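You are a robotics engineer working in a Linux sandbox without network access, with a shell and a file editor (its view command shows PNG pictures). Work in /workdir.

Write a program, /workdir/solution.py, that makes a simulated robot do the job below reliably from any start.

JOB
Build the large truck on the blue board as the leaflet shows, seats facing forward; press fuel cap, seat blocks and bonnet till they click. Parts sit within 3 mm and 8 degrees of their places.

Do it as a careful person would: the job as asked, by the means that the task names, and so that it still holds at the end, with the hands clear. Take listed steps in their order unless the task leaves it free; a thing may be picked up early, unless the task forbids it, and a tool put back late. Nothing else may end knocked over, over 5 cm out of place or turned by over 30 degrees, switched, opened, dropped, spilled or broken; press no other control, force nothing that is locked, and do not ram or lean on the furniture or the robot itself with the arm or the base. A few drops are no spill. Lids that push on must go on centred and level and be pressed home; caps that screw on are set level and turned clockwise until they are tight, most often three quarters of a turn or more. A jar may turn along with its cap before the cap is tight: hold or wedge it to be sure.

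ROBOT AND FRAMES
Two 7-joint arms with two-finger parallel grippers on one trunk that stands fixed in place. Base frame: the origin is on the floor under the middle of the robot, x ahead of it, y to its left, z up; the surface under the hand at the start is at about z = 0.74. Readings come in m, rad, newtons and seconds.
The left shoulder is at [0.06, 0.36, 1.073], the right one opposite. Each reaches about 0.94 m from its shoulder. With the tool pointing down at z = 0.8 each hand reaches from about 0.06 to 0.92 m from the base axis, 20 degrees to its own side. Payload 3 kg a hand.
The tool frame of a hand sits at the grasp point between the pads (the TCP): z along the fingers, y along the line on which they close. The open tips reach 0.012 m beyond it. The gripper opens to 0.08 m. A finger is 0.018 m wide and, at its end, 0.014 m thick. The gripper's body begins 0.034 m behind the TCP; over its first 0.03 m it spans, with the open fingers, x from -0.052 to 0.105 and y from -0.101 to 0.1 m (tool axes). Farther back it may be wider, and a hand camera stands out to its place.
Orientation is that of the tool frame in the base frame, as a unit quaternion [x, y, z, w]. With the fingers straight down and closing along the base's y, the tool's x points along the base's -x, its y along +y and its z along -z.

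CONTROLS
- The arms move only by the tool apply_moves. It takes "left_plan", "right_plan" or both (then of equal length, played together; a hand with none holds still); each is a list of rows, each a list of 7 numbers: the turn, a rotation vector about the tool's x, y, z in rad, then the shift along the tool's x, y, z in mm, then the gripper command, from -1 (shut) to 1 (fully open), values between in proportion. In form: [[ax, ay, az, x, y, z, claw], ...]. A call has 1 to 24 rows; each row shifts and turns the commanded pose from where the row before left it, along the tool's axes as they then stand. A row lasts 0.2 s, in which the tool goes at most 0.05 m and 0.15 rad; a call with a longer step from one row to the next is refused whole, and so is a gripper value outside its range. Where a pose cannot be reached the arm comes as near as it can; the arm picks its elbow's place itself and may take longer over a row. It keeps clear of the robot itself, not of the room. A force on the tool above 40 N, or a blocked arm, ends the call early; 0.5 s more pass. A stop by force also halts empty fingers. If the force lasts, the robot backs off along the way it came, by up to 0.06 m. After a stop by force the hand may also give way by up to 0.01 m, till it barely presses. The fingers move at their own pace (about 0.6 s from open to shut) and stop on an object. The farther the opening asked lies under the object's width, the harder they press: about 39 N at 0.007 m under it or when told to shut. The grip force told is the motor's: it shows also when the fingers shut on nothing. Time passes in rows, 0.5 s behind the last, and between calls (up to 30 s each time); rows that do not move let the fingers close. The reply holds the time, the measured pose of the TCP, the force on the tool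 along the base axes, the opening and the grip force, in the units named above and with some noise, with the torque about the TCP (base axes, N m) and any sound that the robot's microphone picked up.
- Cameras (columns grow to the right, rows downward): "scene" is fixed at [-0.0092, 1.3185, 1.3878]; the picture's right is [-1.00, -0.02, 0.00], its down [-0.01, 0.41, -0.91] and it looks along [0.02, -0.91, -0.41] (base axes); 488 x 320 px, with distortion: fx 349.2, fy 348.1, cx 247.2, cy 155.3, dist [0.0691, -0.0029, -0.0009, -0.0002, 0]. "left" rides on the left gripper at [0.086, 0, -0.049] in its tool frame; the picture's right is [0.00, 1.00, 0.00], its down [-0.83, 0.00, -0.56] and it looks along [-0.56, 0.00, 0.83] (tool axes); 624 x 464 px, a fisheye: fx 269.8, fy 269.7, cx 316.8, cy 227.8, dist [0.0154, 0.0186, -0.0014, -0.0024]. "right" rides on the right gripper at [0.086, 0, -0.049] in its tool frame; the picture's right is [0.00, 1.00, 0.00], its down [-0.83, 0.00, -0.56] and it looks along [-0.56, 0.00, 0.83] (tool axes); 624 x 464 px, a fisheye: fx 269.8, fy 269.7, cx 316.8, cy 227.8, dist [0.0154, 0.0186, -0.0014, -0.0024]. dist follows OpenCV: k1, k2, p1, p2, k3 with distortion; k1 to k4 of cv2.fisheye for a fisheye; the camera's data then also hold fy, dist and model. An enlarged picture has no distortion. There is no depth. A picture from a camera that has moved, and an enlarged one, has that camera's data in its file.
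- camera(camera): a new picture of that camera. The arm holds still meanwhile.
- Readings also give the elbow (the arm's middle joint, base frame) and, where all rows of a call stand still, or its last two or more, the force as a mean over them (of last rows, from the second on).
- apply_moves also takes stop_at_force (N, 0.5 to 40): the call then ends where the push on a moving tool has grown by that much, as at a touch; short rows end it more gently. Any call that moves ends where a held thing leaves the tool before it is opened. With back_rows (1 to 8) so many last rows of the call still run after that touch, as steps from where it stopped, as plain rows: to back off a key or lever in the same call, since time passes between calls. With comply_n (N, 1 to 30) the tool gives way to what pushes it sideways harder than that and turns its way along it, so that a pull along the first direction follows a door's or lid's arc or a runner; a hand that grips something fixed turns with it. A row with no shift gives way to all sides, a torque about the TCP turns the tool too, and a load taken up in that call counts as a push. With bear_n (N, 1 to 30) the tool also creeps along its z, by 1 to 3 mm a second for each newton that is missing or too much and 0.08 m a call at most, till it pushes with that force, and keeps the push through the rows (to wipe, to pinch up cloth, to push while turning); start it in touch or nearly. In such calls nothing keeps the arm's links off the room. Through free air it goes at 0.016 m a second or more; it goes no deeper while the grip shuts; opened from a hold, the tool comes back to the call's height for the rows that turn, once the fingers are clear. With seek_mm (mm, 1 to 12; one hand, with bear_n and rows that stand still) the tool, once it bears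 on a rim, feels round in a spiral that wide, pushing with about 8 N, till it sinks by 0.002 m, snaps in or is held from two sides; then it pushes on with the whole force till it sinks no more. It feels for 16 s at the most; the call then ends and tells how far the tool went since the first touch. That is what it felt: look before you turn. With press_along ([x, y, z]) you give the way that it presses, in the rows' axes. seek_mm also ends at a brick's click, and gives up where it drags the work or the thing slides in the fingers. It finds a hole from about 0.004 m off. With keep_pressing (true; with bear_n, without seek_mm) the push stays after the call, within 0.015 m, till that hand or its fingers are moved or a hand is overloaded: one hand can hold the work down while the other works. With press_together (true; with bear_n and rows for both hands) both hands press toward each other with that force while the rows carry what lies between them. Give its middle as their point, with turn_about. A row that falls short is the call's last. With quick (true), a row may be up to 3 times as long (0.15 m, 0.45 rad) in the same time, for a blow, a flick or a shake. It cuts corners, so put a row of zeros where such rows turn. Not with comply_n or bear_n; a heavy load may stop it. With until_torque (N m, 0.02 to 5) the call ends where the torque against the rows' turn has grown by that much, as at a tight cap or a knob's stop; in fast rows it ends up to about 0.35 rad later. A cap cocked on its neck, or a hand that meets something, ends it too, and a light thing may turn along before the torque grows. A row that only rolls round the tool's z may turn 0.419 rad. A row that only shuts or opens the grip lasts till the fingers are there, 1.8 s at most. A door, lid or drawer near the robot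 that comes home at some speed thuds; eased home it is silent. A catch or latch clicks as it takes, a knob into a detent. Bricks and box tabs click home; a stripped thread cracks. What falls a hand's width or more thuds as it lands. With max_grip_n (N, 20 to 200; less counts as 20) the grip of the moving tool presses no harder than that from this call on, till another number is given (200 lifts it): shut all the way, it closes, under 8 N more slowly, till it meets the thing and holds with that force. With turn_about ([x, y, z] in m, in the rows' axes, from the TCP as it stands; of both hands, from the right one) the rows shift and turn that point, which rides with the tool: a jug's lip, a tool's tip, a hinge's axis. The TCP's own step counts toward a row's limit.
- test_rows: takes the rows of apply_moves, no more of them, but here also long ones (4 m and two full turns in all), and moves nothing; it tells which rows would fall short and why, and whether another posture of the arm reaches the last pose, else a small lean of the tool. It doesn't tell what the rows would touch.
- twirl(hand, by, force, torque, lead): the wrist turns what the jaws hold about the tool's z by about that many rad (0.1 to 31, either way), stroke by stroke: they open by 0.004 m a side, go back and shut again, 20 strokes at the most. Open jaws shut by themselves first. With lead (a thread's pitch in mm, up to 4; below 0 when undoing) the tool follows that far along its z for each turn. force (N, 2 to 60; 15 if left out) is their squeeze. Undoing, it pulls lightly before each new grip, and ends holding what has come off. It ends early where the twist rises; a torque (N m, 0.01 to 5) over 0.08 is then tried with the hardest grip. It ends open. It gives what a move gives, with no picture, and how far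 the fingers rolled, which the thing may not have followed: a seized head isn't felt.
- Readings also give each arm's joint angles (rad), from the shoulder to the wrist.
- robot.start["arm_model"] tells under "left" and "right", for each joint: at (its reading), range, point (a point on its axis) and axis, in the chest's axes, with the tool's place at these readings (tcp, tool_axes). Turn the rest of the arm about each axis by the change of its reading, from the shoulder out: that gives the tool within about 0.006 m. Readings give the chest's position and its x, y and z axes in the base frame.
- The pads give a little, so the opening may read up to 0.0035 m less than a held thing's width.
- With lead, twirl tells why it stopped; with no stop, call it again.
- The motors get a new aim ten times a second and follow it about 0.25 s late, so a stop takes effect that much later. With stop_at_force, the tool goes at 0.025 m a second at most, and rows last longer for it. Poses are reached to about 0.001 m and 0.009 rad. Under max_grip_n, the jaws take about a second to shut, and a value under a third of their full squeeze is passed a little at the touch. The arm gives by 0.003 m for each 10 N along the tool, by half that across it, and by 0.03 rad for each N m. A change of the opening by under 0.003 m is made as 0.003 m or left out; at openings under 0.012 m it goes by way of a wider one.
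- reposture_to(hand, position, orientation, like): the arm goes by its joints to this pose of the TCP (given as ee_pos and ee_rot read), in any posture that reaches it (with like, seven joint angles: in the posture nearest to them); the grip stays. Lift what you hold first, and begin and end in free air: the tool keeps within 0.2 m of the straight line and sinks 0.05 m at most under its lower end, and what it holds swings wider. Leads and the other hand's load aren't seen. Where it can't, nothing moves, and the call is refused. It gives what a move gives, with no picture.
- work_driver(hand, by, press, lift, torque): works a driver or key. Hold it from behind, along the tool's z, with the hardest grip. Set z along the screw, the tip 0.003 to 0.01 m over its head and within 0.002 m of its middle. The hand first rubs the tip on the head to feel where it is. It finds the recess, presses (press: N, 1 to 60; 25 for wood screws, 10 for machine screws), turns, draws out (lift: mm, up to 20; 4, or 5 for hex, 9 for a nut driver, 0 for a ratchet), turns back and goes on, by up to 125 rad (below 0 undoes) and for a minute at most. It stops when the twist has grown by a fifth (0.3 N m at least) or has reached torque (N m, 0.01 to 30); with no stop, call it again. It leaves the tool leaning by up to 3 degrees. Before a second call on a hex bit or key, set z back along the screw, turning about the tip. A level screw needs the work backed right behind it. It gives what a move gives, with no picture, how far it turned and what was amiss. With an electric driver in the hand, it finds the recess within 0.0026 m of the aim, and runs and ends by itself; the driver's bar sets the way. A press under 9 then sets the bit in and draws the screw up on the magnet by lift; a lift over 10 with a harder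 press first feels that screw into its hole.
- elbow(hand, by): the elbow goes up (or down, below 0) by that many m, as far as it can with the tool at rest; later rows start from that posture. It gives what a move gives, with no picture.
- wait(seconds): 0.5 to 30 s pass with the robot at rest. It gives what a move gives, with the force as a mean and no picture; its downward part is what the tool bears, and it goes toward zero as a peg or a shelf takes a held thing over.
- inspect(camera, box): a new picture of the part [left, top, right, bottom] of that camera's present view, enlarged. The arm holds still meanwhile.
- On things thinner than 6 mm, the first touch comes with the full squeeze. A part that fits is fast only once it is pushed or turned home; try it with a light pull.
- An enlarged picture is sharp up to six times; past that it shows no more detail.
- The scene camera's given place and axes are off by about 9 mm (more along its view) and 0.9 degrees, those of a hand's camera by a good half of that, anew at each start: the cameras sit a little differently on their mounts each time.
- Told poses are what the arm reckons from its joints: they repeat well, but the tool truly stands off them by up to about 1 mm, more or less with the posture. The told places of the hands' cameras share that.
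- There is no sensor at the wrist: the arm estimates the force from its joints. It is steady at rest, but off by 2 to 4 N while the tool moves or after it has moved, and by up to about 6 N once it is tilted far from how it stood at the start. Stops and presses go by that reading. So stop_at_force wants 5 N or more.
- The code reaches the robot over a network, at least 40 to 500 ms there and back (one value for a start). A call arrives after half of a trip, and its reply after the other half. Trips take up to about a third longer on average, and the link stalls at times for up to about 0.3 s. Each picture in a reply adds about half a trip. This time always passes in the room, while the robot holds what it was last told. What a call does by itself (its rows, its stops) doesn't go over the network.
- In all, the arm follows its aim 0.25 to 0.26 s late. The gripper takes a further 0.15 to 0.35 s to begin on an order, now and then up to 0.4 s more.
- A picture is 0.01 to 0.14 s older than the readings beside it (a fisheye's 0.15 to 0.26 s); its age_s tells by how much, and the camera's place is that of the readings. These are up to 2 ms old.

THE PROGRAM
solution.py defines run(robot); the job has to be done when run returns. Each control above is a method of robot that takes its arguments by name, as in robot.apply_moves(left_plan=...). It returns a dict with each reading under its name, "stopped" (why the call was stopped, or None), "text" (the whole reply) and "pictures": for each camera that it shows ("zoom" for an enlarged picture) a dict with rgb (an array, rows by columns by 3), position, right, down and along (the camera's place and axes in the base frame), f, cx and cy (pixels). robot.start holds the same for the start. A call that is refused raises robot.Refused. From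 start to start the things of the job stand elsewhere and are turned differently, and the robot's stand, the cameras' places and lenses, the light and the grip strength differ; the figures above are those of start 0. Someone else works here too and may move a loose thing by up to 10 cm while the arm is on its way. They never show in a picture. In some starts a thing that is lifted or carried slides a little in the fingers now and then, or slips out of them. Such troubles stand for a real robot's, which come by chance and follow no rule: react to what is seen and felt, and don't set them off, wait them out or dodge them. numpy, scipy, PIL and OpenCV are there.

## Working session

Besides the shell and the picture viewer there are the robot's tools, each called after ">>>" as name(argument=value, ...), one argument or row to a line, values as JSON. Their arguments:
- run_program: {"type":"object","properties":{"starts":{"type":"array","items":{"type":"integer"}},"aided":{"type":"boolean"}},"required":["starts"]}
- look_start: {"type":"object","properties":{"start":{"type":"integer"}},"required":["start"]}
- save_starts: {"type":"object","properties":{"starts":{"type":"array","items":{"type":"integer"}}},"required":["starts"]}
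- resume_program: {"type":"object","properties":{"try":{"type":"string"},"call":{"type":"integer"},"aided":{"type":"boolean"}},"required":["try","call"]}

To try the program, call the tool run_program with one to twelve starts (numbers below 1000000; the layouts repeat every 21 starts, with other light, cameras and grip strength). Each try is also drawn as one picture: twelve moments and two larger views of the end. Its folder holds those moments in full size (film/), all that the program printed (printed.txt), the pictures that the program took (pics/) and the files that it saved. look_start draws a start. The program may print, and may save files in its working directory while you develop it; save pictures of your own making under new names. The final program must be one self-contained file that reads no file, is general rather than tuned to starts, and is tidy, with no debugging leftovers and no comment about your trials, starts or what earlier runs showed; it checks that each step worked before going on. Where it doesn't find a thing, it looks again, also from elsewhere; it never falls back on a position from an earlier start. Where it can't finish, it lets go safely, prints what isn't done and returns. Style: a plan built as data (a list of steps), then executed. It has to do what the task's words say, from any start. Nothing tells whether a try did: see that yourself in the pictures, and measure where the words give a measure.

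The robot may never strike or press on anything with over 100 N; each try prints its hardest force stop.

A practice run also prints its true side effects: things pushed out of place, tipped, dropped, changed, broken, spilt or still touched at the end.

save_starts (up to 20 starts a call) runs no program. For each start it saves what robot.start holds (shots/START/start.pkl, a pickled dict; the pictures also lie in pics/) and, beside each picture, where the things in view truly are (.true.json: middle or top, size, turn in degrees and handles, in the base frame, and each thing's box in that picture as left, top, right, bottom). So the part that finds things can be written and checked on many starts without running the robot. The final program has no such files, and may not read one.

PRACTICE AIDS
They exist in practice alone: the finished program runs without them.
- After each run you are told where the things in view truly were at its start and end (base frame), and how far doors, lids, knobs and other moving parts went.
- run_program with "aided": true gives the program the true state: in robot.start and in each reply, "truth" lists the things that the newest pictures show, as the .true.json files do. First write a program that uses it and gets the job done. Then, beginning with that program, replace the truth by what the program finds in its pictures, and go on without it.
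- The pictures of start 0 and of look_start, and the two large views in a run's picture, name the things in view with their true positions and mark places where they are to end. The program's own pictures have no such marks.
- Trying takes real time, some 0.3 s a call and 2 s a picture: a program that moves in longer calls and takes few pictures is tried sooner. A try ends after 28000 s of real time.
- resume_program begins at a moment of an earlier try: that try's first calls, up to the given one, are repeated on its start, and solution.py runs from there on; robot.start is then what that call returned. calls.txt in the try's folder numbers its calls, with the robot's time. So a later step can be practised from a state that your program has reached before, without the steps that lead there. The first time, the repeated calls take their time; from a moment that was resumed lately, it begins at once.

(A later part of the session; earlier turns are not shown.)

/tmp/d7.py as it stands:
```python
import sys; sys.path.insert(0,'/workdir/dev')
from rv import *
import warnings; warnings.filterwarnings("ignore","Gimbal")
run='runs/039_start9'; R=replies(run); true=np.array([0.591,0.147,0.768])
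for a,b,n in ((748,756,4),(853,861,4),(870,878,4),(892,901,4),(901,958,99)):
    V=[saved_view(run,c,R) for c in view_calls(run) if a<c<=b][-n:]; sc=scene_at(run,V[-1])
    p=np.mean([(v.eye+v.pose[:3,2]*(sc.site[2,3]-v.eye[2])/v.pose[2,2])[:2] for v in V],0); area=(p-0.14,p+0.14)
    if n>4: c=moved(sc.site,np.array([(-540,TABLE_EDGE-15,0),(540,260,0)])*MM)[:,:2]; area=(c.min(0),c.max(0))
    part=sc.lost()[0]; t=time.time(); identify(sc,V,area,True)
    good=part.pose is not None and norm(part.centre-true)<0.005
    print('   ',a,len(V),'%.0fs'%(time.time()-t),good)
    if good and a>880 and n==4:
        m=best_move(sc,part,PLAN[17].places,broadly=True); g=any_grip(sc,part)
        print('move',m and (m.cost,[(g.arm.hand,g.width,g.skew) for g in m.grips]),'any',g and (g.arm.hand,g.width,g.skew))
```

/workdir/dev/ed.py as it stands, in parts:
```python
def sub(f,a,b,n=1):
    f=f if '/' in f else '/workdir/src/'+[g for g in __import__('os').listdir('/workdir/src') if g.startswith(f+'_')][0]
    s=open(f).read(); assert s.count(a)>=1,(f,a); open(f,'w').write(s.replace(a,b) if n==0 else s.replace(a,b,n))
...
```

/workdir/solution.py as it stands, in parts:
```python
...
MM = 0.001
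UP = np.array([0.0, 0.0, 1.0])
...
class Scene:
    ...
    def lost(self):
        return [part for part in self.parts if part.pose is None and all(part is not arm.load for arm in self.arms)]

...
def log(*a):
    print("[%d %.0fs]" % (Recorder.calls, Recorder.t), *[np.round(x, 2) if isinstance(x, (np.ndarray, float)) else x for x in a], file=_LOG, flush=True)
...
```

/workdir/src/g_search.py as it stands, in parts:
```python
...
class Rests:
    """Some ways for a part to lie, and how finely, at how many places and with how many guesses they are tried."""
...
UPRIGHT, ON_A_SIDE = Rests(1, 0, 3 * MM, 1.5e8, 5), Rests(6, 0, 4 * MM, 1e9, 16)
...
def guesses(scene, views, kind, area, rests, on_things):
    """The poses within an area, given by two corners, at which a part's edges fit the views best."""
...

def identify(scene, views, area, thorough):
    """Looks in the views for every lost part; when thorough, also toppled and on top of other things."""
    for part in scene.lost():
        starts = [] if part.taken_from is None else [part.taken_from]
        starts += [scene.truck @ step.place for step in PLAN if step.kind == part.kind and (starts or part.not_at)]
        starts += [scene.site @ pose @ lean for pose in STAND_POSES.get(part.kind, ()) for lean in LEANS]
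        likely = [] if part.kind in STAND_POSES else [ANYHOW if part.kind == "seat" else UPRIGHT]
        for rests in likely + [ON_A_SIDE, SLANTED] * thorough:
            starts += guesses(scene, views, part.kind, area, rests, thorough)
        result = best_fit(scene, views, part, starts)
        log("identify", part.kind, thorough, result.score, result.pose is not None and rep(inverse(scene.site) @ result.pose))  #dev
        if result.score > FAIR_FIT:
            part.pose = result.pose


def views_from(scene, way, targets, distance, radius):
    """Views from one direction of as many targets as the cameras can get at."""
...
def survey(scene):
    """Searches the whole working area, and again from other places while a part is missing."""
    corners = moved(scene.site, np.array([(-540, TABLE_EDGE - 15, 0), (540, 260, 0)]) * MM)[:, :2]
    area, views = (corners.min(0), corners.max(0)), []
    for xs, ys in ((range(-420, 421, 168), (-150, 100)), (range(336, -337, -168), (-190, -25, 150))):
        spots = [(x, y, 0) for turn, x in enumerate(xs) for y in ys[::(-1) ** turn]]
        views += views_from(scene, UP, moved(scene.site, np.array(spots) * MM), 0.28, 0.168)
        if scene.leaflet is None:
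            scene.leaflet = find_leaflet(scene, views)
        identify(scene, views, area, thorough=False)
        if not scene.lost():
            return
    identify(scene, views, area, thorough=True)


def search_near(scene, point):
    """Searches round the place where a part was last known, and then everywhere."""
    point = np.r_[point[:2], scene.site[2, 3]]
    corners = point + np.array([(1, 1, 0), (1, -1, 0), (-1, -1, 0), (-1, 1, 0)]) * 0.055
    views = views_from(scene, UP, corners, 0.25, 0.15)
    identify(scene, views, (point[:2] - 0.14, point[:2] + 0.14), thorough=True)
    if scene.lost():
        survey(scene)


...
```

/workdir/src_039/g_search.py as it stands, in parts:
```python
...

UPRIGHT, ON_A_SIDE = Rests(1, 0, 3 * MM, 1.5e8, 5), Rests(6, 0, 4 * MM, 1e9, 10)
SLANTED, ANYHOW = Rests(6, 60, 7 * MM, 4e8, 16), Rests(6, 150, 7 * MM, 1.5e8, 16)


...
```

```bash
cd /workdir; grep -n "54\b\|reply.*above\|overload\|blocked" runs/039_start889/log.txt | grep reply | cut -c1-260 | head; grep -n "force" runs/039_start889/calls.txt | grep -v "stop_at_force" | head -5; echo; grep -B8 -A8 "no clear way" runs/039_start3/log.txt | grep -v "] look" | cut -c1-200 | tail -22
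```

```text
188:[244 606s]   reply right [-2.1  1.7  2.6] ['heard: snap', 'stops so far: 1, the hardest at 54 N', 'stopped in row 17 (right hand): the force on the tool passed its limit at 54 N (the readings are from after the stop); the command']
203:[269 662s]   reply right [0.3 0.3 1.7] ['right hand out of reach, approached as far as the arm can: row 1', 'stops so far: 1, the hardest at 54 N']
214:[279 680s]   reply left [ 0.2 -1.1  1.3] ['stops so far: 1, the hardest at 54 N', "stopped in row 16 (left hand): the force on the tool changed by as much as was asked; the commanded pose now lies on the row's lin"]
219:[280 683s]   reply left [ 0.1 -0.3  3.3] ['stops so far: 1, the hardest at 54 N', "stopped in row 12 (left hand): the force on the tool changed by as much as was asked; the commanded pose now lies on the row's lin"]
220:[281 688s]   reply left [-0.4 -0.9  2.5] ['stops so far: 1, the hardest at 54 N', "stopped in row 17 (left hand): the force on the tool changed by as much as was asked; the commanded pose now lies on the row's lin"]
224:[295 720s]   reply right [ 0.5 -0.9  0.6] ['stops so far: 1, the hardest at 54 N', "stopped in row 7 (right hand): the force on the tool changed by as much as was asked; the commanded pose now lies on the row's lin"]
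225:[296 723s]   reply right [ 1.4 -0.6  2. ] ['stops so far: 1, the hardest at 54 N', "stopped in row 10 (right hand): the force on the tool changed by as much as was asked; the commanded pose now lies on the row's li"]
226:[297 726s]   reply right [ 1.3 -1.   2.4] ['heard: snap', 'stops so far: 1, the hardest at 54 N', "stopped in row 16 (right hand): the force on the tool changed by as much as was asked; the commanded pose now lies on the row's li"]
240:[317 783s]   reply left [0.1 1.9 1.9] ['stops so far: 1, the hardest at 54 N', "stopped in row 7 (left hand): the force on the tool changed by as much as was asked; the commanded pose now lies on the row's line"]
288:[385 936s]   reply left [-0.6 -0.5  1.6] ['stops so far: 1, the hardest at 54 N', "stopped in row 10 (left hand): the force on the tool changed by as much as was asked; the commanded pose now lies on the row's lin"]

[968 2164s]   joint 0.38 [-1.37  0.69 -0.74 12.17 -1.55 11.16] [431.09  17.21  -0.13  94.24  -1.44  10.73]
[968 2164s] move 8.21 [('right', 53, (0, 0), array([ -0.,   0.,  26.,  75.,   0., 180.]))]
[971 2179s] refit spare tyre 0.54 [ 0.19  0.89  1.36  1.87 13.04  1.85]
[971 2179s]   joint 0.4 [ 0.07 -0.01  0.13 -5.07  2.21  2.63] [431.1   17.28   0.01  94.4   -1.29  10.45]
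[973 2183s] closed 50.8 53.22 [-0.15 -0.    0.57  0.   -2.88  0.  ] 18.9
[977 2195s] unwind right [ 0.86  0.32 -0.77  2.68  1.13  0.45  0.79]
[979 2201s] unwound right 1 [ 0.43 -0.37  0.85] [-0.19 -0.02  0.16  2.79  0.47  0.41  1.28]
[979 2201s] Trouble the right hand has no clear way 
[979 2201s] --- again 19 spare tyre
[987 2221s] load spare tyre 0.33 254 [-0.5  -0.01 -0.66  1.33 18.97 -0.72]
[987 2221s] line up [ -0.55   0.01  30.99 -22.29  -0.84   4.24]
[990 2224s] load spare tyre 0.36 201 [-0.64  0.07 -0.08 -2.25  3.24  0.23]
```

```bash
cd /workdir; export OMP_NUM_THREADS=1 OPENBLAS_NUM_THREADS=1; cp src_039/g_search.py src/g_search.py; python3 - <<'E'
import sys; sys.path.insert(0,'/workdir/dev')
from ed import *
sub('g','''UPRIGHT, ON_A_SIDE = Rests(1, 0, 3 * MM, 1.5e8, 5), Rests(6, 0, 4 * MM, 1e9, 10)
SLANTED, ANYHOW = Rests(6, 60, 7 * MM, 4e8, 16), Rests(6, 150, 7 * MM, 1.5e8, 16)
''','''UPRIGHT, ANYHOW = Rests(1, 0, 3 * MM, 1.5e8, 5), Rests(6, 150, 7 * MM, 1.5e8, 16)
TOPPLED = Rests(6, 0, 4 * MM, 1e9, 10), Rests(6, 60, 7 * MM, 4e8, 16)
IN_CLUTTER = Rests(6, 0, 4 * MM, 1e9, 30), Rests(6, 60, 7 * MM, 4e8, 80)
''')
sub('g','''def identify(scene, views, area, thorough):
    """Looks in the views for every lost part; when thorough, also toppled and on top of other things."""''','''def identify(scene, views, area, odd_rests=()):
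    """Looks in the views for every lost part; given odd rests, also in those and on top of other things."""''')
sub('g','''        for rests in likely + [ON_A_SIDE, SLANTED] * thorough:
            starts += guesses(scene, views, part.kind, area, rests, thorough)''','''        for rests in (*likely, *odd_rests):
            starts += guesses(scene, views, part.kind, area, rests, on_things=bool(odd_rests))''')
sub('g','''log("identify", part.kind, thorough,''','''log("identify", part.kind, sum(r.guesses for r in odd_rests),''')
sub('g','''identify(scene, views, area, thorough=False)''','''identify(scene, views, area)''')
sub('g','''    identify(scene, views, area, thorough=True)


def search_near''','''    identify(scene, views, area, TOPPLED)


def search_near''')
sub('g','''    """Searches round the place where a part was last known, and then everywhere."""''','''    """Searches round the place where a part was last known, then everywhere, and last that place more closely."""''')
sub('g','''    views = views_from(scene, UP, corners, 0.25, 0.15)
    identify(scene, views, (point[:2] - 0.14, point[:2] + 0.14), thorough=True)
    if scene.lost():
        survey(scene)
''','''    views, area = views_from(scene, UP, corners, 0.25, 0.15), (point[:2] - 0.14, point[:2] + 0.14)
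    identify(scene, views, area, TOPPLED)
    if scene.lost():
        survey(scene)
        identify(scene, views, area, IN_CLUTTER)
''')
E
grep -n "thorough\|ON_A_SIDE\|SLANTED" src/*.py; sed -i 's/identify(sc,V,area,True)/identify(sc,V,area,IN_CLUTTER)/; s/((748,756,4),(853,861,4),(870,878,4),(892,901,4),(901,958,99))/((748,756,4),(870,878,4),(892,901,4))/' /tmp/d7.py; sed -i 's/identify(sc,V,area,True)/identify(sc,V,area,TOPPLED)/' dev/t_lost.py; python3 /tmp/d7.py; python3 dev/t_lost.py 0 5; sed -n '176,190p' runs/039_start889/log.txt | cut -c1-190; sed -n '243,247p' runs/039_start889/calls.txt | cut -c1-250
python3 dev/build.py final; python3 dev/lint.py; awk 'length>120' solution.py | wc -l; grep -n "log(\|#dev\|save_view\|checkpoint\|traceback\|pickle\|open(" solution.py; head -30 solution.py
```

```text
identify door 110 0.46 [ -95.18   39.5    55.37 -179.7     1.23   -2.25]
    748 4 16s False
identify door 110 0.61 [-167.92   73.63   23.54  -86.9   -62.97  -89.83]
    870 4 15s True
identify door 110 0.61 [-167.99   73.54   23.68  -86.62  -62.94  -90.07]
    892 4 19s True
move (np.float64(7.075097936386574), [('left', np.float64(0.004020000000000003), (0, 0)), ('right', np.float64(0.0040200000000000045), (0, 0))]) any ('left', np.float64(0.07202), (0, 0))
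025_start8 525 windscreen (-253, -73) 4 1 identify windscreen 26 0.57 [-224.73  -76.15   12.55 -175.48  -88.86  174.48]
   17s
025_start9 219 seat block (381, -234) 4 1 identify seat block 26 0.49 [ 381.23 -234.66   10.33  -12.84    0.82  -90.5 ]
   8s
[238 594s] load seat block 0.6 296 [ 0.2  -0.31 -0.02  5.88 -8.81 -0.12]
[238 594s] line up [ -0.4    0.56  19.57  -7.67 -10.76  -1.89]
[240 596s] look left 0.53 991 1 [-0.17 -0.36 -0.36  0.27  0.39 -0.81] [ 0.65 -0.23  1.27]
[241 596s] look right 0.56 465 1 [ 0.46  0.19  0.12  0.32  0.17 -0.23] [ 0.62 -0.3   1.38]
[241 596s] load seat block 0.59 298 [ 0.1   0.17  0.12  5.45 -2.47  1.27]
[241 596s] line up [-0.66 -0.35  8.97 -2.99 -1.06 -1.39]
[242 600s]   reply right [-1.3  1.6  1.2] ["stopped in row 8 (right hand): the force on the tool changed by as much as was asked; the commanded pose now lies on the row's lin"]
[242 600s] height [ 0.44  0.25  1.57 -2.99 -1.06 -1.39] [-1.3  1.6  1.2]
[242 600s] height [ 0.44  0.25  1.57 -2.99 -1.06 -1.39] [-1.3  1.6  1.2]
[242 600s] height [ 0.44  0.25  1.57 -2.99 -1.06 -1.39] [-1.3  1.6  1.2]
[242 600s] height [ 0.44  0.25  1.57 -2.99 -1.06 -1.39] [-1.3  1.6  1.2]
[243 602s]   reply right [-1.8  0.1  4.9] ["stopped in row 11 (right hand): the force on the tool changed by as much as was asked; the commanded pose now lies on the row's li"]
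[244 606s]   reply right [-2.1  1.7  2.6] ['heard: snap', 'stops so far: 1, the hardest at 54 N', 'stopped in row 17 (right hand): the force on the tool passed its limit at 54 N (the reading
[248 611s] checkpoint s4
[248 611s] === STEP 4 seat block
243 602.5 s apply_moves
244 606.5 s apply_moves
245 607.7 s apply_moves
246 608.9 s apply_moves
247 610.1 s apply_moves
2612 lines
once: ['numpy']
0
407:        self.image = cv2.GaussianBlur(np.log(picture["rgb"].astype(np.float32) + 10), (0, 0), 0.9)
512:    return np.geomspace(reach / 2, 0.3 * MM, 1 + max(1, round(np.log(reach / (0.6 * MM)) / np.log(2.3))))
1281:                colour = cv2.GaussianBlur(np.log(picture["rgb"].astype(np.float32) + 10), (0, 0), 1)
"""Builds the large truck with two arms and their hand cameras.

Every part has a solid model that is fitted to the edges in the pictures. Grasps are chosen
against a height map of the scene, parts that lie the wrong way up are passed from hand to hand,
and every part is lined up over its place by sight, lowered by feel and checked by sight.
"""
import collections
import functools
import itertools
from dataclasses import dataclass

import cv2
import numpy as np
from scipy.optimize import least_squares
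from scipy.spatial import ConvexHull
from scipy.spatial.transform import Rotation

MM = 0.001
UP = np.array([0.0, 0.0, 1.0])
SIDES = (1, -1)


class Trouble(Exception):
    """A step did not work out."""


# A view or a height map with nothing usable in it can also make the numerical code give up.
SETBACKS = (Trouble, ValueError, LookupError, TypeError, cv2.error)
```

```bash
cd /workdir; cp solution.py final_040.py; rm -rf src_040; cp -r src src_040; md5sum solution.py; python3 -c "
print([(n,n%21) for n in (2107,2123,2148,2174,2197,2219,2241,2264,2286,2308,2319,2352)])"
```

```text
fa9743514d9d53b97d10deb154ead900  solution.py
[(2107, 7), (2123, 2), (2148, 6), (2174, 11), (2197, 13), (2219, 14), (2241, 15), (2264, 17), (2286, 18), (2308, 19), (2319, 9), (2352, 0)]
```

>>> run_program(
  starts=[2107,2123,2148,2174,2197,2219,2241,2264,2286,2308,2319,2352],
  aided=false,
)

```text
start 2107: the program ran to its end; ended at 2034 s after 836 calls; force stops 0; side effects: none; picture: runs/040_start2107/film.png
truly, at the start (base frame, m): black dashboard middle [0.588, 0.142, 0.772], turned -172.0 degrees; green truck seat middle [0.364, -0.139, 0.76], turned -71.0 degrees; green truck seat middle [0.383, 0.262, 0.768], turned -106.0 degrees; green truck seat middle [0.273, -0.184, 0.765], turned 69.0 degrees; green truck seat middle [0.417, -0.279, 0.767], turned 15.0 degrees; grey engine block middle [0.608, -0.359, 0.752], turned 96.0 degrees; truck windscreen middle [0.355, 0.297, 0.773], turned -90.0 degrees; cab back panel middle [0.355, 0.209, 0.774], turned -90.0 degrees; cab door panel middle [0.55, 0.27, 0.781], turned -90.0 degrees; cab door panel middle [0.55, 0.16, 0.781], turned -90.0 degrees; cab door panel middle [0.485, 0.27, 0.781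], turned -90.0 degrees; cab door panel middle [0.485, 0.16, 0.781], turned -90.0 degrees; cab roof middle [0.346, -0.468, 0.756], turned -73.0 degrees; large spare tyre middle [0.557, -0.451, 0.755], turned 110.0 degrees; red fuel cap middle [0.251, -0.323, 0.747], turned -137.0 degrees; slotted seat block middle [0.381, -0.347, 0.754], turned -179.0 degrees
truly, at the end (base frame, m): black dashboard middle [0.466, -0.13, 0.804], turned -90.0 degrees; green truck seat middle [0.494, -0.096, 0.813], turned -90.0 degrees; green truck seat middle [0.494, -0.048, 0.813], turned -90.0 degrees; green truck seat middle [0.438, -0.048, 0.813], turned -90.0 degrees; green truck seat middle [0.438, -0.096, 0.813], turned -90.0 degrees; grey engine block middle [0.466, -0.192, 0.8], turned 90.0 degrees; truck windscreen middle [0.466, -0.147, 0.822], turned -90.0 degrees; cab back panel middle [0.466, -0.025, 0.822], turned -90.0 degrees; cab door panel middle [0.523, -0.058, 0.813], turned -90.0 degrees; cab door panel middle [0.523, -0.114, 0.813], turned -90.0 degrees; cab door panel middle [0.408, -0.114, 0.813], turned -90.0 degrees; cab door panel middle [0.408, -0.058, 0.813], turned -90.0 degrees; cab roof middle [0.466, -0.085, 0.856], turned -90.0 degrees; large spare tyre middle [0.465, 0.021, 0.809], turned 56.0 degrees; red fuel cap middle [0.414, 0.002, 0.818], turned -149.0 degrees; slotted seat block middle [0.493, -0.096, 0.786], turned -90.0 degrees
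dashboard: the left hand did not get hold of the dashboard
seat: the seat was not where it had been
door: the left hand was stopped: stopped in row 4 (left hand): the held thing left the tool; the commanded pose is now the measured one
The truck is built.

start 2123: the program ran to its end; ended at 875 s after 286 calls; force stops 0; side effects: lorry seat is still touched; picture: runs/040_start2123/film.png
truly, at the start (base frame, m): black dashboard middle [0.305, 0.347, 0.772], turned -90.0 degrees; green truck seat middle [0.24, 0.24, 0.766], turned 177.0 degrees; green truck seat middle [0.214, 0.436, 0.766], turned 152.0 degrees; green truck seat middle [0.232, -0.096, 0.76], turned 177.0 degrees; green truck seat middle [0.191, -0.029, 0.755], turned -132.0 degrees; grey engine block middle [0.483, -0.3, 0.754], turned -134.0 degrees; truck windscreen middle [0.305, 0.496, 0.774], turned -90.0 degrees; cab back panel middle [0.305, 0.409, 0.774], turned -90.0 degrees; cab door panel middle [0.5, 0.47, 0.781], turned -90.0 degrees; cab door panel middle [0.5, 0.36, 0.781], turned -90.0 degrees; cab door panel middle [0.435, 0.47, 0.781], turned -90.0 degrees; cab door panel middle [0.435, 0.36, 0.781], turned -90.0 degrees; cab roof middle [0.296, -0.263, 0.756], turned 91.0 degrees; large spare tyre middle [0.413, -0.252, 0.755], turned -178.0 degrees; red fuel cap middle [0.513, 0.128, 0.752], turned 26.0 degrees; slotted seat block middle [0.509, -0.045, 0.754], turned -19.0 degrees
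truly, at the end (base frame, m): black dashboard middle [0.416, 0.071, 0.804], turned -90.0 degrees; green truck seat middle [0.425, 0.704, 1.044], turned 30.0 degrees; green truck seat middle [0.214, 0.436, 0.766], turned 152.0 degrees; green truck seat middle [0.232, -0.096, 0.76], turned 177.0 degrees; green truck seat middle [0.191, -0.029, 0.755], turned -132.0 degrees; grey engine block middle [0.483, -0.3, 0.754], turned -134.0 degrees; truck windscreen middle [0.305, 0.496, 0.774], turned -90.0 degrees; cab back panel middle [0.305, 0.409, 0.774], turned -90.0 degrees; cab door panel middle [0.5, 0.47, 0.781], turned -90.0 degrees; cab door panel middle [0.5, 0.36, 0.781], turned -90.0 degrees; cab door panel middle [0.435, 0.47, 0.781], turned -90.0 degrees; cab door panel middle [0.435, 0.36, 0.781], turned -90.0 degrees; cab roof middle [0.296, -0.263, 0.756], turned 91.0 degrees; large spare tyre middle [0.413, -0.252, 0.755], turned -178.0 degrees; red fuel cap middle [0.366, 0.203, 0.818], turned 8.0 degrees; slotted seat block middle [0.445, 0.153, 0.786], turned -90.0 degrees
seat: the right hand has no clear way
seat: the right hand has no clear way
seat: the right hand has no clear way
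seat: the right hand has no clear way
seat: the right hand has no clear way
seat: the right hand has no clear way
seat: the right hand has no clear way
seat: the right hand has no clear way
seat: the right hand has no clear way
seat: the right hand has no clear way
seat: the right hand has no clear way
seat: the right hand has no clear way
withdrawing: the right hand has no clear way
withdrawing: the right hand has no clear way
Not done: seat, seat, seat, seat, engine, bonnet, back panel, windscreen, door, door, door, door, roof, spare tyre

start 2148: the program ran to its end; ended at 1952 s after 753 calls; force stops 1, the hardest at 72 N; side effects: none; picture: runs/040_start2148/film.png
truly, at the start (base frame, m): black dashboard middle [0.455, 0.247, 0.772], turned -90.0 degrees; green truck seat middle [0.473, 0.455, 0.759], turned 90.0 degrees; green truck seat middle [0.402, 0.205, 0.765], turned -67.0 degrees; green truck seat middle [0.34, 0.258, 0.764], turned -116.0 degrees; green truck seat middle [0.658, -0.015, 0.768], turned -25.0 degrees; grey engine block middle [0.632, -0.418, 0.754], turned -141.0 degrees; truck windscreen middle [0.455, 0.394, 0.774], turned -90.0 degrees; cab back panel middle [0.455, 0.31, 0.774], turned -90.0 degrees; cab door panel middle [0.65, 0.37, 0.781], turned -90.0 degrees; cab door panel middle [0.65, 0.26, 0.781], turned -90.0 degrees; cab door panel middle [0.585, 0.37, 0.781], turned -90.0 degrees; cab door panel middle [0.585, 0.26, 0.781], turned -90.0 degrees; cab roof middle [0.452, -0.323, 0.756], turned -90.0 degrees; large spare tyre middle [0.575, -0.343, 0.755], turned -90.0 degrees; red fuel cap middle [0.67, -0.331, 0.752], turned 14.0 degrees; slotted seat block middle [0.692, -0.185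, 0.754], turned -67.0 degrees
truly, at the end (base frame, m): black dashboard middle [0.565, -0.029, 0.804], turned -90.0 degrees; green truck seat middle [0.537, 0.004, 0.813], turned -90.0 degrees; green truck seat middle [0.537, 0.052, 0.813], turned -90.0 degrees; green truck seat middle [0.593, 0.004, 0.813], turned -90.0 degrees; green truck seat middle [0.593, 0.053, 0.813], turned -90.0 degrees; grey engine block middle [0.566, -0.092, 0.8], turned -90.0 degrees; truck windscreen middle [0.565, -0.047, 0.822], turned -90.0 degrees; cab back panel middle [0.565, 0.076, 0.822], turned -90.0 degrees; cab door panel middle [0.622, -0.013, 0.813], turned -90.0 degrees; cab door panel middle [0.508, -0.013, 0.813], turned -90.0 degrees; cab door panel middle [0.622, 0.043, 0.813], turned -90.0 degrees; cab door panel middle [0.507, 0.043, 0.813], turned -90.0 degrees; cab roof middle [0.565, 0.015, 0.856], turned 90.0 degrees; large spare tyre middle [0.565, 0.122, 0.809], turned -50.0 degrees; red fuel cap middle [0.514, 0.102, 0.818], turned -148.0 degrees; slotted seat block middle [0.593, 0.053, 0.786], turned -90.0 degrees
seat: the seat was not where it had been
The truck is built.

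start 2174: the program ran to its end; ended at 2234 s after 878 calls; force stops 0; side effects: none; picture: runs/040_start2174/film.png
truly, at the start (base frame, m): black dashboard middle [0.423, 0.235, 0.772], turned 0.0 degrees; green truck seat middle [0.436, 0.01, 0.76], turned 179.0 degrees; green truck seat middle [0.312, 0.362, 0.766], turned 179.0 degrees; green truck seat middle [0.489, -0.141, 0.76], turned -39.0 degrees; green truck seat middle [0.34, -0.014, 0.765], turned -165.0 degrees; grey engine block middle [0.629, -0.275, 0.754], turned 126.0 degrees; truck windscreen middle [0.405, 0.446, 0.774], turned -90.0 degrees; cab back panel middle [0.405, 0.359, 0.774], turned -90.0 degrees; cab door panel middle [0.6, 0.42, 0.781], turned -90.0 degrees; cab door panel middle [0.6, 0.31, 0.781], turned -90.0 degrees; cab door panel middle [0.535, 0.42, 0.781], turned -90.0 degrees; cab door panel middle [0.535, 0.31, 0.781], turned -90.0 degrees; cab roof middle [0.456, -0.359, 0.756], turned 92.0 degrees; large spare tyre middle [0.621, -0.36, 0.755], turned 142.0 degrees; red fuel cap middle [0.39, -0.048, 0.752], turned 158.0 degrees; slotted seat block middle [0.618, -0.187, 0.754], turned 28.0 degrees
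truly, at the end (base frame, m): black dashboard middle [0.515, 0.021, 0.804], turned -90.0 degrees; green truck seat middle [0.487, 0.103, 0.813], turned -90.0 degrees; green truck seat middle [0.487, 0.055, 0.813], turned -90.0 degrees; green truck seat middle [0.543, 0.055, 0.813], turned -90.0 degrees; green truck seat middle [0.543, 0.104, 0.813], turned -90.0 degrees; grey engine block middle [0.516, -0.041, 0.8], turned -90.0 degrees; truck windscreen middle [0.515, 0.004, 0.822], turned -90.0 degrees; cab back panel middle [0.515, 0.126, 0.822], turned -90.0 degrees; cab door panel middle [0.572, 0.093, 0.813], turned -90.0 degrees; cab door panel middle [0.458, 0.037, 0.813], turned -90.0 degrees; cab door panel middle [0.573, 0.037, 0.813], turned -90.0 degrees; cab door panel middle [0.458, 0.093, 0.813], turned -90.0 degrees; cab roof middle [0.515, 0.065, 0.856], turned -90.0 degrees; large spare tyre middle [0.515, 0.173, 0.809], turned -155.0 degrees; red fuel cap middle [0.464, 0.153, 0.818], turned 152.0 degrees; slotted seat block middle [0.543, 0.103, 0.786], turned 90.0 degrees
seat: the right hand has no clear way
seat: the right hand has no clear way
seat: the seat was not where it had been
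The truck is built.

start 2197: the program did not end by itself; ended at 121 s after 60 calls; force stops 0; side effects: none; picture: runs/040_start2197/film.png
truly, at the start (base frame, m): black dashboard middle [0.707, 0.306, 0.77], turned 32.0 degrees; green truck seat middle [0.343, 0.133, 0.757], turned 180.0 degrees; green truck seat middle [0.371, 0.191, 0.76], turned 153.0 degrees; green truck seat middle [0.452, 0.209, 0.771], turned -41.0 degrees; green truck seat middle [0.445, -0.002, 0.766], turned -40.0 degrees; grey engine block middle [0.598, -0.185, 0.754], turned 14.0 degrees; truck windscreen middle [0.455, 0.396, 0.774], turned -90.0 degrees; cab back panel middle [0.455, 0.309, 0.774], turned -90.0 degrees; cab door panel middle [0.65, 0.37, 0.781], turned -90.0 degrees; cab door panel middle [0.65, 0.26, 0.781], turned -90.0 degrees; cab door panel middle [0.585, 0.37, 0.781], turned -90.0 degrees; cab door panel middle [0.585, 0.26, 0.781], turned -90.0 degrees; cab roof middle [0.452, -0.323, 0.756], turned -90.0 degrees; large spare tyre middle [0.575, -0.343, 0.755], turned -90.0 degrees; red fuel cap middle [0.377, -0.146, 0.752], turned -29.0 degrees; slotted seat block middle [0.655, -0.166, 0.754], turned -70.0 degrees
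truly, at the end (base frame, m): black dashboard middle [0.707, 0.306, 0.77], turned 32.0 degrees; green truck seat middle [0.343, 0.133, 0.757], turned 180.0 degrees; green truck seat middle [0.371, 0.191, 0.76], turned 153.0 degrees; green truck seat middle [0.452, 0.209, 0.771], turned -41.0 degrees; green truck seat middle [0.445, -0.002, 0.766], turned -40.0 degrees; grey engine block middle [0.598, -0.185, 0.754], turned 14.0 degrees; truck windscreen middle [0.455, 0.396, 0.774], turned -90.0 degrees; cab back panel middle [0.455, 0.309, 0.774], turned -90.0 degrees; cab door panel middle [0.65, 0.37, 0.781], turned -90.0 degrees; cab door panel middle [0.65, 0.26, 0.781], turned -90.0 degrees; cab door panel middle [0.585, 0.37, 0.781], turned -90.0 degrees; cab door panel middle [0.585, 0.26, 0.781], turned -90.0 degrees; cab roof middle [0.452, -0.323, 0.756], turned -90.0 degrees; large spare tyre middle [0.575, -0.343, 0.755], turned -90.0 degrees; red fuel cap middle [0.377, -0.146, 0.752], turned -29.0 degrees; slotted seat block middle [0.655, -0.166, 0.754], turned -70.0 degrees

start 2219: the program did not end by itself; ended at 150 s after 60 calls; force stops 0; side effects: none; picture: runs/040_start2219/film.png
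truly, at the start (base frame, m): black dashboard middle [0.555, 0.247, 0.772], turned -90.0 degrees; green truck seat middle [0.5, 0.063, 0.766], turned -107.0 degrees; green truck seat middle [0.63, 0.249, 0.768], turned 16.0 degrees; green truck seat middle [0.449, 0.292, 0.758], turned -180.0 degrees; green truck seat middle [0.645, 0.198, 0.76], turned 5.0 degrees; grey engine block middle [0.674, -0.384, 0.754], turned 58.0 degrees; truck windscreen middle [0.555, 0.396, 0.774], turned -90.0 degrees; cab back panel middle [0.555, 0.309, 0.774], turned -90.0 degrees; cab door panel middle [0.75, 0.37, 0.781], turned -90.0 degrees; cab door panel middle [0.75, 0.26, 0.781], turned -90.0 degrees; cab door panel middle [0.685, 0.37, 0.781], turned -90.0 degrees; cab door panel middle [0.685, 0.26, 0.781], turned -90.0 degrees; cab roof middle [0.552, -0.323, 0.756], turned -90.0 degrees; large spare tyre middle [0.811, -0.392, 0.753], turned -177.0 degrees; red fuel cap middle [0.505, -0.013, 0.752], turned 117.0 degrees; slotted seat block middle [0.734, -0.397, 0.754], turned 169.0 degrees
truly, at the end (base frame, m): black dashboard middle [0.555, 0.247, 0.772], turned -90.0 degrees; green truck seat middle [0.5, 0.063, 0.766], turned -107.0 degrees; green truck seat middle [0.63, 0.249, 0.768], turned 16.0 degrees; green truck seat middle [0.449, 0.292, 0.758], turned -180.0 degrees; green truck seat middle [0.645, 0.198, 0.76], turned 5.0 degrees; grey engine block middle [0.674, -0.384, 0.754], turned 58.0 degrees; truck windscreen middle [0.555, 0.396, 0.774], turned -90.0 degrees; cab back panel middle [0.555, 0.309, 0.774], turned -90.0 degrees; cab door panel middle [0.75, 0.37, 0.781], turned -90.0 degrees; cab door panel middle [0.75, 0.26, 0.781],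 turned -90.0 degrees; cab door panel middle [0.685, 0.37, 0.781], turned -90.0 degrees; cab door panel middle [0.685, 0.26, 0.781], turned -90.0 degrees; cab roof middle [0.552, -0.323, 0.756], turned -90.0 degrees; large spare tyre middle [0.811, -0.392, 0.753], turned -177.0 degrees; red fuel cap middle [0.505, -0.013, 0.752], turned 117.0 degrees; slotted seat block middle [0.734, -0.397, 0.754], turned 169.0 degrees

start 2241: the program did not end by itself; ended at 125 s after 61 calls; force stops 0; side effects: none; picture: runs/040_start2241/film.png
truly, at the start (base frame, m): black dashboard middle [0.528, 0.584, 0.752], turned -59.0 degrees; green truck seat middle [0.429, 0.52, 0.76], turned 144.0 degrees; green truck seat middle [0.381, 0.307, 0.76], turned -176.0 degrees; green truck seat middle [0.24, 0.188, 0.755], turned 158.0 degrees; green truck seat middle [0.272, 0.127, 0.76], turned 134.0 degrees; grey engine block middle [0.576, 0.091, 0.754], turned -20.0 degrees; truck windscreen middle [0.355, 0.496, 0.774], turned -90.0 degrees; cab back panel middle [0.355, 0.409, 0.774], turned -90.0 degrees; cab door panel middle [0.55, 0.47, 0.781], turned -90.0 degrees; cab door panel middle [0.55, 0.36, 0.781], turned -90.0 degrees; cab door panel middle [0.485, 0.47, 0.781], turned -90.0 degrees; cab door panel middle [0.485, 0.36, 0.781], turned -90.0 degrees; cab roof middle [0.32, -0.238, 0.756], turned 172.0 degrees; large spare tyre middle [0.589, -0.152, 0.755], turned 59.0 degrees; red fuel cap middle [0.551, -0.264, 0.752], turned 126.0 degrees; slotted seat block middle [0.485, -0.319, 0.753], turned 123.0 degrees
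truly, at the end (base frame, m): black dashboard middle [0.528, 0.584, 0.752], turned -59.0 degrees; green truck seat middle [0.429, 0.52, 0.76], turned 144.0 degrees; green truck seat middle [0.381, 0.307, 0.76], turned -176.0 degrees; green truck seat middle [0.24, 0.188, 0.755], turned 158.0 degrees; green truck seat middle [0.272, 0.127, 0.76], turned 134.0 degrees; grey engine block middle [0.576, 0.091, 0.754], turned -20.0 degrees; truck windscreen middle [0.355, 0.496, 0.774], turned -90.0 degrees; cab back panel middle [0.355, 0.409, 0.774], turned -90.0 degrees; cab door panel middle [0.55, 0.47, 0.781], turned -90.0 degrees; cab door panel middle [0.55, 0.36, 0.781], turned -90.0 degrees; cab door panel middle [0.485, 0.47, 0.781], turned -90.0 degrees; cab door panel middle [0.485, 0.36, 0.781], turned -90.0 degrees; cab roof middle [0.32, -0.238, 0.756], turned 172.0 degrees; large spare tyre middle [0.589, -0.152, 0.755], turned 59.0 degrees; red fuel cap middle [0.551, -0.264, 0.752], turned 126.0 degrees; slotted seat block middle [0.485, -0.319, 0.753], turned 123.0 degrees

start 2264: the program ran to its end; ended at 1756 s after 718 calls; force stops 0; side effects: none; picture: runs/040_start2264/film.png
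truly, at the start (base frame, m): black dashboard middle [0.405, 0.197, 0.772], turned -90.0 degrees; green truck seat middle [0.405, 0.145, 0.76], turned 3.0 degrees; green truck seat middle [0.53, -0.239, 0.76], turned -23.0 degrees; green truck seat middle [0.67, 0.092, 0.755], turned 149.0 degrees; green truck seat middle [0.394, 0.041, 0.772], turned 3.0 degrees; grey engine block middle [0.626, -0.467, 0.754], turned -117.0 degrees; truck windscreen middle [0.405, 0.346, 0.774], turned -90.0 degrees; cab back panel middle [0.405, 0.259, 0.774], turned -90.0 degrees; cab door panel middle [0.6, 0.32, 0.781], turned -90.0 degrees; cab door panel middle [0.6, 0.21, 0.781], turned -90.0 degrees; cab door panel middle [0.535, 0.32, 0.781], turned -90.0 degrees; cab door panel middle [0.535, 0.21, 0.781], turned -90.0 degrees; cab roof middle [0.402, -0.373, 0.756], turned -90.0 degrees; large spare tyre middle [0.63, -0.338, 0.755], turned -133.0 degrees; red fuel cap middle [0.32, -0.096, 0.752], turned 121.0 degrees; slotted seat block middle [0.529, -0.304, 0.754], turned 88.0 degrees
truly, at the end (base frame, m): black dashboard middle [0.516, -0.078, 0.804], turned -90.0 degrees; green truck seat middle [0.488, 0.004, 0.813], turned -90.0 degrees; green truck seat middle [0.544, -0.044, 0.813], turned -90.0 degrees; green truck seat middle [0.488, -0.044, 0.813], turned -90.0 degrees; green truck seat middle [0.544, 0.004, 0.813], turned -90.0 degrees; grey engine block middle [0.516, -0.14, 0.8], turned -90.0 degrees; truck windscreen middle [0.516, -0.095, 0.822], turned -90.0 degrees; cab back panel middle [0.516, 0.028, 0.822], turned -90.0 degrees; cab door panel middle [0.573, -0.062, 0.813], turned -90.0 degrees; cab door panel middle [0.458, -0.062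, 0.813], turned -90.0 degrees; cab door panel middle [0.573, -0.006, 0.813], turned -90.0 degrees; cab door panel middle [0.458, -0.006, 0.813], turned -90.0 degrees; cab roof middle [0.516, -0.034, 0.856], turned -90.0 degrees; large spare tyre middle [0.516, 0.074, 0.809], turned 145.0 degrees; red fuel cap middle [0.465, 0.054, 0.818], turned 145.0 degrees; slotted seat block middle [0.544, 0.004, 0.786], turned 90.0 degrees
The truck is built.

start 2286: the program ran to its end; ended at 2212 s after 781 calls; force stops 0; side effects: none; picture: runs/040_start2286/film.png
truly, at the start (base frame, m): black dashboard middle [0.333, 0.252, 0.772], turned 123.0 degrees; green truck seat middle [0.447, 0.195, 0.76], turned 119.0 degrees; green truck seat middle [0.385, -0.085, 0.76], turned -157.0 degrees; green truck seat middle [0.402, 0.035, 0.772], turned 34.0 degrees; green truck seat middle [0.603, -0.135, 0.76], turned 43.0 degrees; grey engine block middle [0.428, -0.254, 0.754], turned -31.0 degrees; truck windscreen middle [0.405, 0.396, 0.774], turned -90.0 degrees; cab back panel middle [0.405, 0.309, 0.774], turned -90.0 degrees; cab door panel middle [0.6, 0.37, 0.781], turned -90.0 degrees; cab door panel middle [0.6, 0.26, 0.781], turned -90.0 degrees; cab door panel middle [0.535, 0.37, 0.781], turned -90.0 degrees; cab door panel middle [0.535, 0.26, 0.781], turned -90.0 degrees; cab roof middle [0.39, -0.405, 0.756], turned -19.0 degrees; large spare tyre middle [0.553, -0.408, 0.755], turned 147.0 degrees; red fuel cap middle [0.406, 0.192, 0.752], turned -94.0 degrees; slotted seat block middle [0.623, 0.05, 0.754], turned -31.0 degrees
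truly, at the end (base frame, m): black dashboard middle [0.516, -0.029, 0.804], turned -90.0 degrees; green truck seat middle [0.488, 0.005, 0.813], turned -90.0 degrees; green truck seat middle [0.487, 0.052, 0.813], turned -90.0 degrees; green truck seat middle [0.544, 0.053, 0.813], turned -90.0 degrees; green truck seat middle [0.544, 0.004, 0.813], turned -90.0 degrees; grey engine block middle [0.516, -0.091, 0.8], turned 90.0 degrees; truck windscreen middle [0.516, -0.047, 0.822], turned -90.0 degrees; cab back panel middle [0.516, 0.076, 0.822], turned -90.0 degrees; cab door panel middle [0.458, 0.043, 0.813], turned -90.0 degrees; cab door panel middle [0.458, -0.013, 0.813], turned -90.0 degrees; cab door panel middle [0.573, 0.042, 0.813], turned -90.0 degrees; cab door panel middle [0.573, -0.013, 0.813], turned -90.0 degrees; cab roof middle [0.516, 0.015, 0.856], turned -90.0 degrees; large spare tyre middle [0.516, 0.122, 0.809], turned -82.0 degrees; red fuel cap middle [0.465, 0.103, 0.818], turned 47.0 degrees; slotted seat block middle [0.488, 0.005, 0.786], turned -89.0 degrees
seat: the seat was not where it had been
The truck is built.

start 2308: the program ran to its end; ended at 773 s after 314 calls; force stops 6, the hardest at 50 N; side effects: lorry base is still touched; picture: runs/040_start2308/film.png
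truly, at the start (base frame, m): black dashboard middle [0.405, 0.147, 0.772], turned -90.0 degrees; green truck seat middle [0.425, 0.332, 0.76], turned 112.0 degrees; green truck seat middle [0.556, 0.102, 0.76], turned 175.0 degrees; green truck seat middle [0.339, -0.176, 0.76], turned -3.0 degrees; green truck seat middle [0.351, 0.097, 0.76], turned -143.0 degrees; grey engine block middle [0.585, -0.525, 0.753], turned 162.0 degrees; truck windscreen middle [0.405, 0.296, 0.774], turned -90.0 degrees; cab back panel middle [0.405, 0.209, 0.774], turned -90.0 degrees; cab door panel middle [0.6, 0.27, 0.781], turned -90.0 degrees; cab door panel middle [0.6, 0.16, 0.781], turned -90.0 degrees; cab door panel middle [0.535, 0.27, 0.781], turned -90.0 degrees; cab door panel middle [0.535, 0.16, 0.781], turned -90.0 degrees; cab roof middle [0.39, -0.45, 0.756], turned 67.0 degrees; large spare tyre middle [0.525, -0.443, 0.755], turned -90.0 degrees; red fuel cap middle [0.427, -0.083, 0.752], turned -132.0 degrees; slotted seat block middle [0.634, -0.023, 0.754], turned -141.0 degrees
truly, at the end (base frame, m): black dashboard middle [0.405, 0.147, 0.772], turned -90.0 degrees; green truck seat middle [0.425, 0.332, 0.76], turned 119.0 degrees; green truck seat middle [0.556, 0.102, 0.76], turned 175.0 degrees; green truck seat middle [0.339, -0.176, 0.76], turned 174.0 degrees; green truck seat middle [0.351, 0.097, 0.76], turned -150.0 degrees; grey engine block middle [0.439, -0.502, 0.754], turned 171.0 degrees; truck windscreen middle [0.405, 0.297, 0.774], turned -90.0 degrees; cab back panel middle [0.405, 0.211, 0.774], turned -90.0 degrees; cab door panel middle [0.6, 0.27, 0.781], turned -90.0 degrees; cab door panel middle [0.6, 0.16, 0.781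], turned -90.0 degrees; cab door panel middle [0.535, 0.27, 0.781], turned -90.0 degrees; cab door panel middle [0.535, 0.16, 0.781], turned -90.0 degrees; cab roof middle [0.348, -0.44, 0.756], turned 74.0 degrees; large spare tyre middle [0.479, -0.382, 0.755], turned -119.0 degrees; red fuel cap middle [0.521, -0.283, 0.818], turned 27.0 degrees; slotted seat block middle [0.431, -0.708, 1.069], turned -30.0 degrees
seat block: the seat block was not where it had been
seat block: the seat block did not click
seat block: the seat block slid in the fingers
seat block: the right hand was stopped: stopped in row 2 (right hand): the force on the tool changed by as much as was asked; the commanded pose now lies on the row's line, as far along as the tool got
seat block: the right hand was stopped: stopped in row 2 (right hand): the force on the tool changed by as much as was asked; the commanded pose now lies on the row's line, as far along as the tool got
seat block: the right hand was stopped: stopped in row 2 (right hand): the force on the tool passed its limit at 44 N (the readings are from after the stop); the commanded pose is now the measured one
seat block: the right hand was stopped: stopped in row 2 (right hand): the force on the tool passed its limit at 47 N (the readings are from after the stop); the commanded pose is now the measured one
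seat block: the right hand was stopped: stopped in row 4 (right hand): the force on the tool passed its limit at 50 N (the readings are from after the stop); the commanded pose is now the measured one
seat block: the right hand was stopped: stopped in row 4 (right hand): the force on the tool passed its limit at 40 N (the readings are from after the stop); the commanded pose is now the measured one
seat block: the right hand was stopped: stopped in row 2 (right hand): the force on the tool changed by as much as was asked; the commanded pose now lies on the row's line, as far along as the tool got
seat block: the right hand was stopped: stopped in row 4 (right hand): the force on the tool passed its limit at 47 N (the readings are from after the stop); the commanded pose is now the measured one
seat block: the right hand was stopped: stopped in row 2 (right hand): the force on the tool passed its limit at 48 N (the readings are from after the stop); the commanded pose is now the measured one
seat block: the right hand was stopped: stopped in row 2 (right hand): the force on the tool changed by as much as was asked; the commanded pose now lies on the row's line, as far along as the tool got
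withdrawing: the right hand was stopped: stopped in row 2 (right hand): the force on the tool changed by as much as was asked; the commanded pose now lies on the row's line, as far along as the tool got
Not done: seat block, dashboard, seat, seat, seat, seat, engine, bonnet, back panel, windscreen, door, door, door, door, roof, spare tyre

start 2319: the program did not end by itself; ended at 130 s after 59 calls; force stops 0; side effects: none; picture: runs/040_start2319/film.png
truly, at the start (base frame, m): black dashboard middle [0.332, 0.264, 0.772], turned 100.0 degrees; green truck seat middle [0.467, 0.267, 0.765], turned 9.0 degrees; green truck seat middle [0.609, 0.203, 0.764], turned -75.0 degrees; green truck seat middle [0.482, -0.178, 0.76], turned -147.0 degrees; green truck seat middle [0.308, 0.041, 0.759], turned 180.0 degrees; grey engine block middle [0.532, -0.208, 0.754], turned -24.0 degrees; truck windscreen middle [0.405, 0.396, 0.774], turned -90.0 degrees; cab back panel middle [0.405, 0.309, 0.774], turned -90.0 degrees; cab door panel middle [0.6, 0.37, 0.781], turned -90.0 degrees; cab door panel middle [0.6, 0.26, 0.781], turned -90.0 degrees; cab door panel middle [0.535, 0.37, 0.781], turned -90.0 degrees; cab door panel middle [0.535, 0.26, 0.781], turned -90.0 degrees; cab roof middle [0.402, -0.323, 0.756], turned -90.0 degrees; large spare tyre middle [0.516, -0.363, 0.755], turned 178.0 degrees; red fuel cap middle [0.4, 0.057, 0.752], turned 38.0 degrees; slotted seat block middle [0.578, -0.312, 0.754], turned -119.0 degrees
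truly, at the end (base frame, m): black dashboard middle [0.332, 0.264, 0.772], turned 100.0 degrees; green truck seat middle [0.467, 0.267, 0.765], turned 9.0 degrees; green truck seat middle [0.609, 0.203, 0.764], turned -75.0 degrees; green truck seat middle [0.482, -0.178, 0.76], turned -147.0 degrees; green truck seat middle [0.308, 0.041, 0.759], turned 180.0 degrees; grey engine block middle [0.532, -0.208, 0.754], turned -24.0 degrees; truck windscreen middle [0.405, 0.396, 0.774], turned -90.0 degrees; cab back panel middle [0.405, 0.309, 0.774], turned -90.0 degrees; cab door panel middle [0.6, 0.37, 0.781], turned -90.0 degrees; cab door panel middle [0.6, 0.26, 0.781], turned -90.0 degrees; cab door panel middle [0.535, 0.37, 0.781], turned -90.0 degrees; cab door panel middle [0.535, 0.26, 0.781], turned -90.0 degrees; cab roof middle [0.402, -0.323, 0.756], turned -90.0 degrees; large spare tyre middle [0.516, -0.363, 0.755], turned 178.0 degrees; red fuel cap middle [0.4, 0.057, 0.752], turned 38.0 degrees; slotted seat block middle [0.578, -0.312, 0.754], turned -119.0 degrees

start 2352: the program ran to its end; ended at 2235 s after 807 calls; force stops 1, the hardest at 65 N; side effects: none; picture: runs/040_start2352/film.png
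truly, at the start (base frame, m): black dashboard middle [0.261, 0.241, 0.772], turned 14.0 degrees; green truck seat middle [0.38, 0.478, 0.76], turned 30.0 degrees; green truck seat middle [0.348, 0.263, 0.766], turned -98.0 degrees; green truck seat middle [0.273, -0.137, 0.766], turned -77.0 degrees; green truck seat middle [0.573, 0.12, 0.76], turned 94.0 degrees; grey engine block middle [0.571, -0.311, 0.754], turned 76.0 degrees; truck windscreen middle [0.355, 0.446, 0.774], turned -90.0 degrees; cab back panel middle [0.355, 0.359, 0.774], turned -90.0 degrees; cab door panel middle [0.55, 0.42, 0.781], turned -90.0 degrees; cab door panel middle [0.55, 0.31, 0.781], turned -90.0 degrees; cab door panel middle [0.485, 0.42, 0.781], turned -90.0 degrees; cab door panel middle [0.485, 0.31, 0.781], turned -90.0 degrees; cab roof middle [0.323, -0.284, 0.756], turned -78.0 degrees; large spare tyre middle [0.547, -0.196, 0.755], turned -86.0 degrees; red fuel cap middle [0.27, 0.101, 0.752], turned 36.0 degrees; slotted seat block middle [0.483, -0.302, 0.754], turned -72.0 degrees
truly, at the end (base frame, m): black dashboard middle [0.466, 0.021, 0.804], turned -90.0 degrees; green truck seat middle [0.494, 0.055, 0.813], turned -90.0 degrees; green truck seat middle [0.437, 0.103, 0.813], turned -90.0 degrees; green truck seat middle [0.493, 0.103, 0.813], turned -90.0 degrees; green truck seat middle [0.438, 0.055, 0.813], turned -89.0 degrees; grey engine block middle [0.466, -0.041, 0.8], turned 90.0 degrees; truck windscreen middle [0.465, 0.004, 0.822], turned -90.0 degrees; cab back panel middle [0.465, 0.126, 0.822], turned -90.0 degrees; cab door panel middle [0.523, 0.037, 0.813], turned -90.0 degrees; cab door panel middle [0.408, 0.037, 0.813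], turned -90.0 degrees; cab door panel middle [0.523, 0.094, 0.813], turned -90.0 degrees; cab door panel middle [0.408, 0.093, 0.813], turned -90.0 degrees; cab roof middle [0.465, 0.064, 0.856], turned 90.0 degrees; large spare tyre middle [0.465, 0.173, 0.809], turned 46.0 degrees; red fuel cap middle [0.414, 0.153, 0.818], turned 162.0 degrees; slotted seat block middle [0.493, 0.103, 0.786], turned -90.0 degrees
windscreen: the left hand was stopped: stopped in row 4 (left hand): the held thing left the tool; the commanded pose is now the measured one
The truck is built.
```

```bash
cd /workdir; for s in 2197 2219 2241 2319; do echo == $s; ls runs/040_start$s; cat runs/040_start$s/printed.txt; tail -4 runs/040_start$s/calls.txt; done; free -m; cat /sys/fs/cgroup/memory.max /sys/fs/cgroup/memory.events 2>/dev/null; df -h /workdir /tmp
```

```text
== 2197
calls.txt
film
film.png
pics
printed.txt
solution.py
57 118.2 s apply_moves
58 118.3 s inspect
59 120.6 s apply_moves
60 120.7 s inspect
== 2219
calls.txt
film
film.png
pics
printed.txt
solution.py
57 138.1 s apply_moves
58 138.5 s inspect
59 149.6 s apply_moves
60 149.9 s inspect
== 2241
calls.txt
film
film.png
pics
printed.txt
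solution.py
58 122.6 s apply_moves
59 122.7 s inspect
60 125.0 s apply_moves
61 125.1 s inspect
== 2319
calls.txt
film
film.png
pics
printed.txt
solution.py
56 127.1 s apply_moves
57 127.3 s inspect
58 130.0 s apply_moves
59 130.2 s inspect
               total        used        free      shared  buff/cache   available
Mem:            3984         295        3757          13         110        3688
Swap:              0           0           0
Filesystem      Size  Used Avail Use% Mounted on
/dev/vda        252G   14G   69G  17% /
/dev/vda        252G   14G   69G  17% /
```

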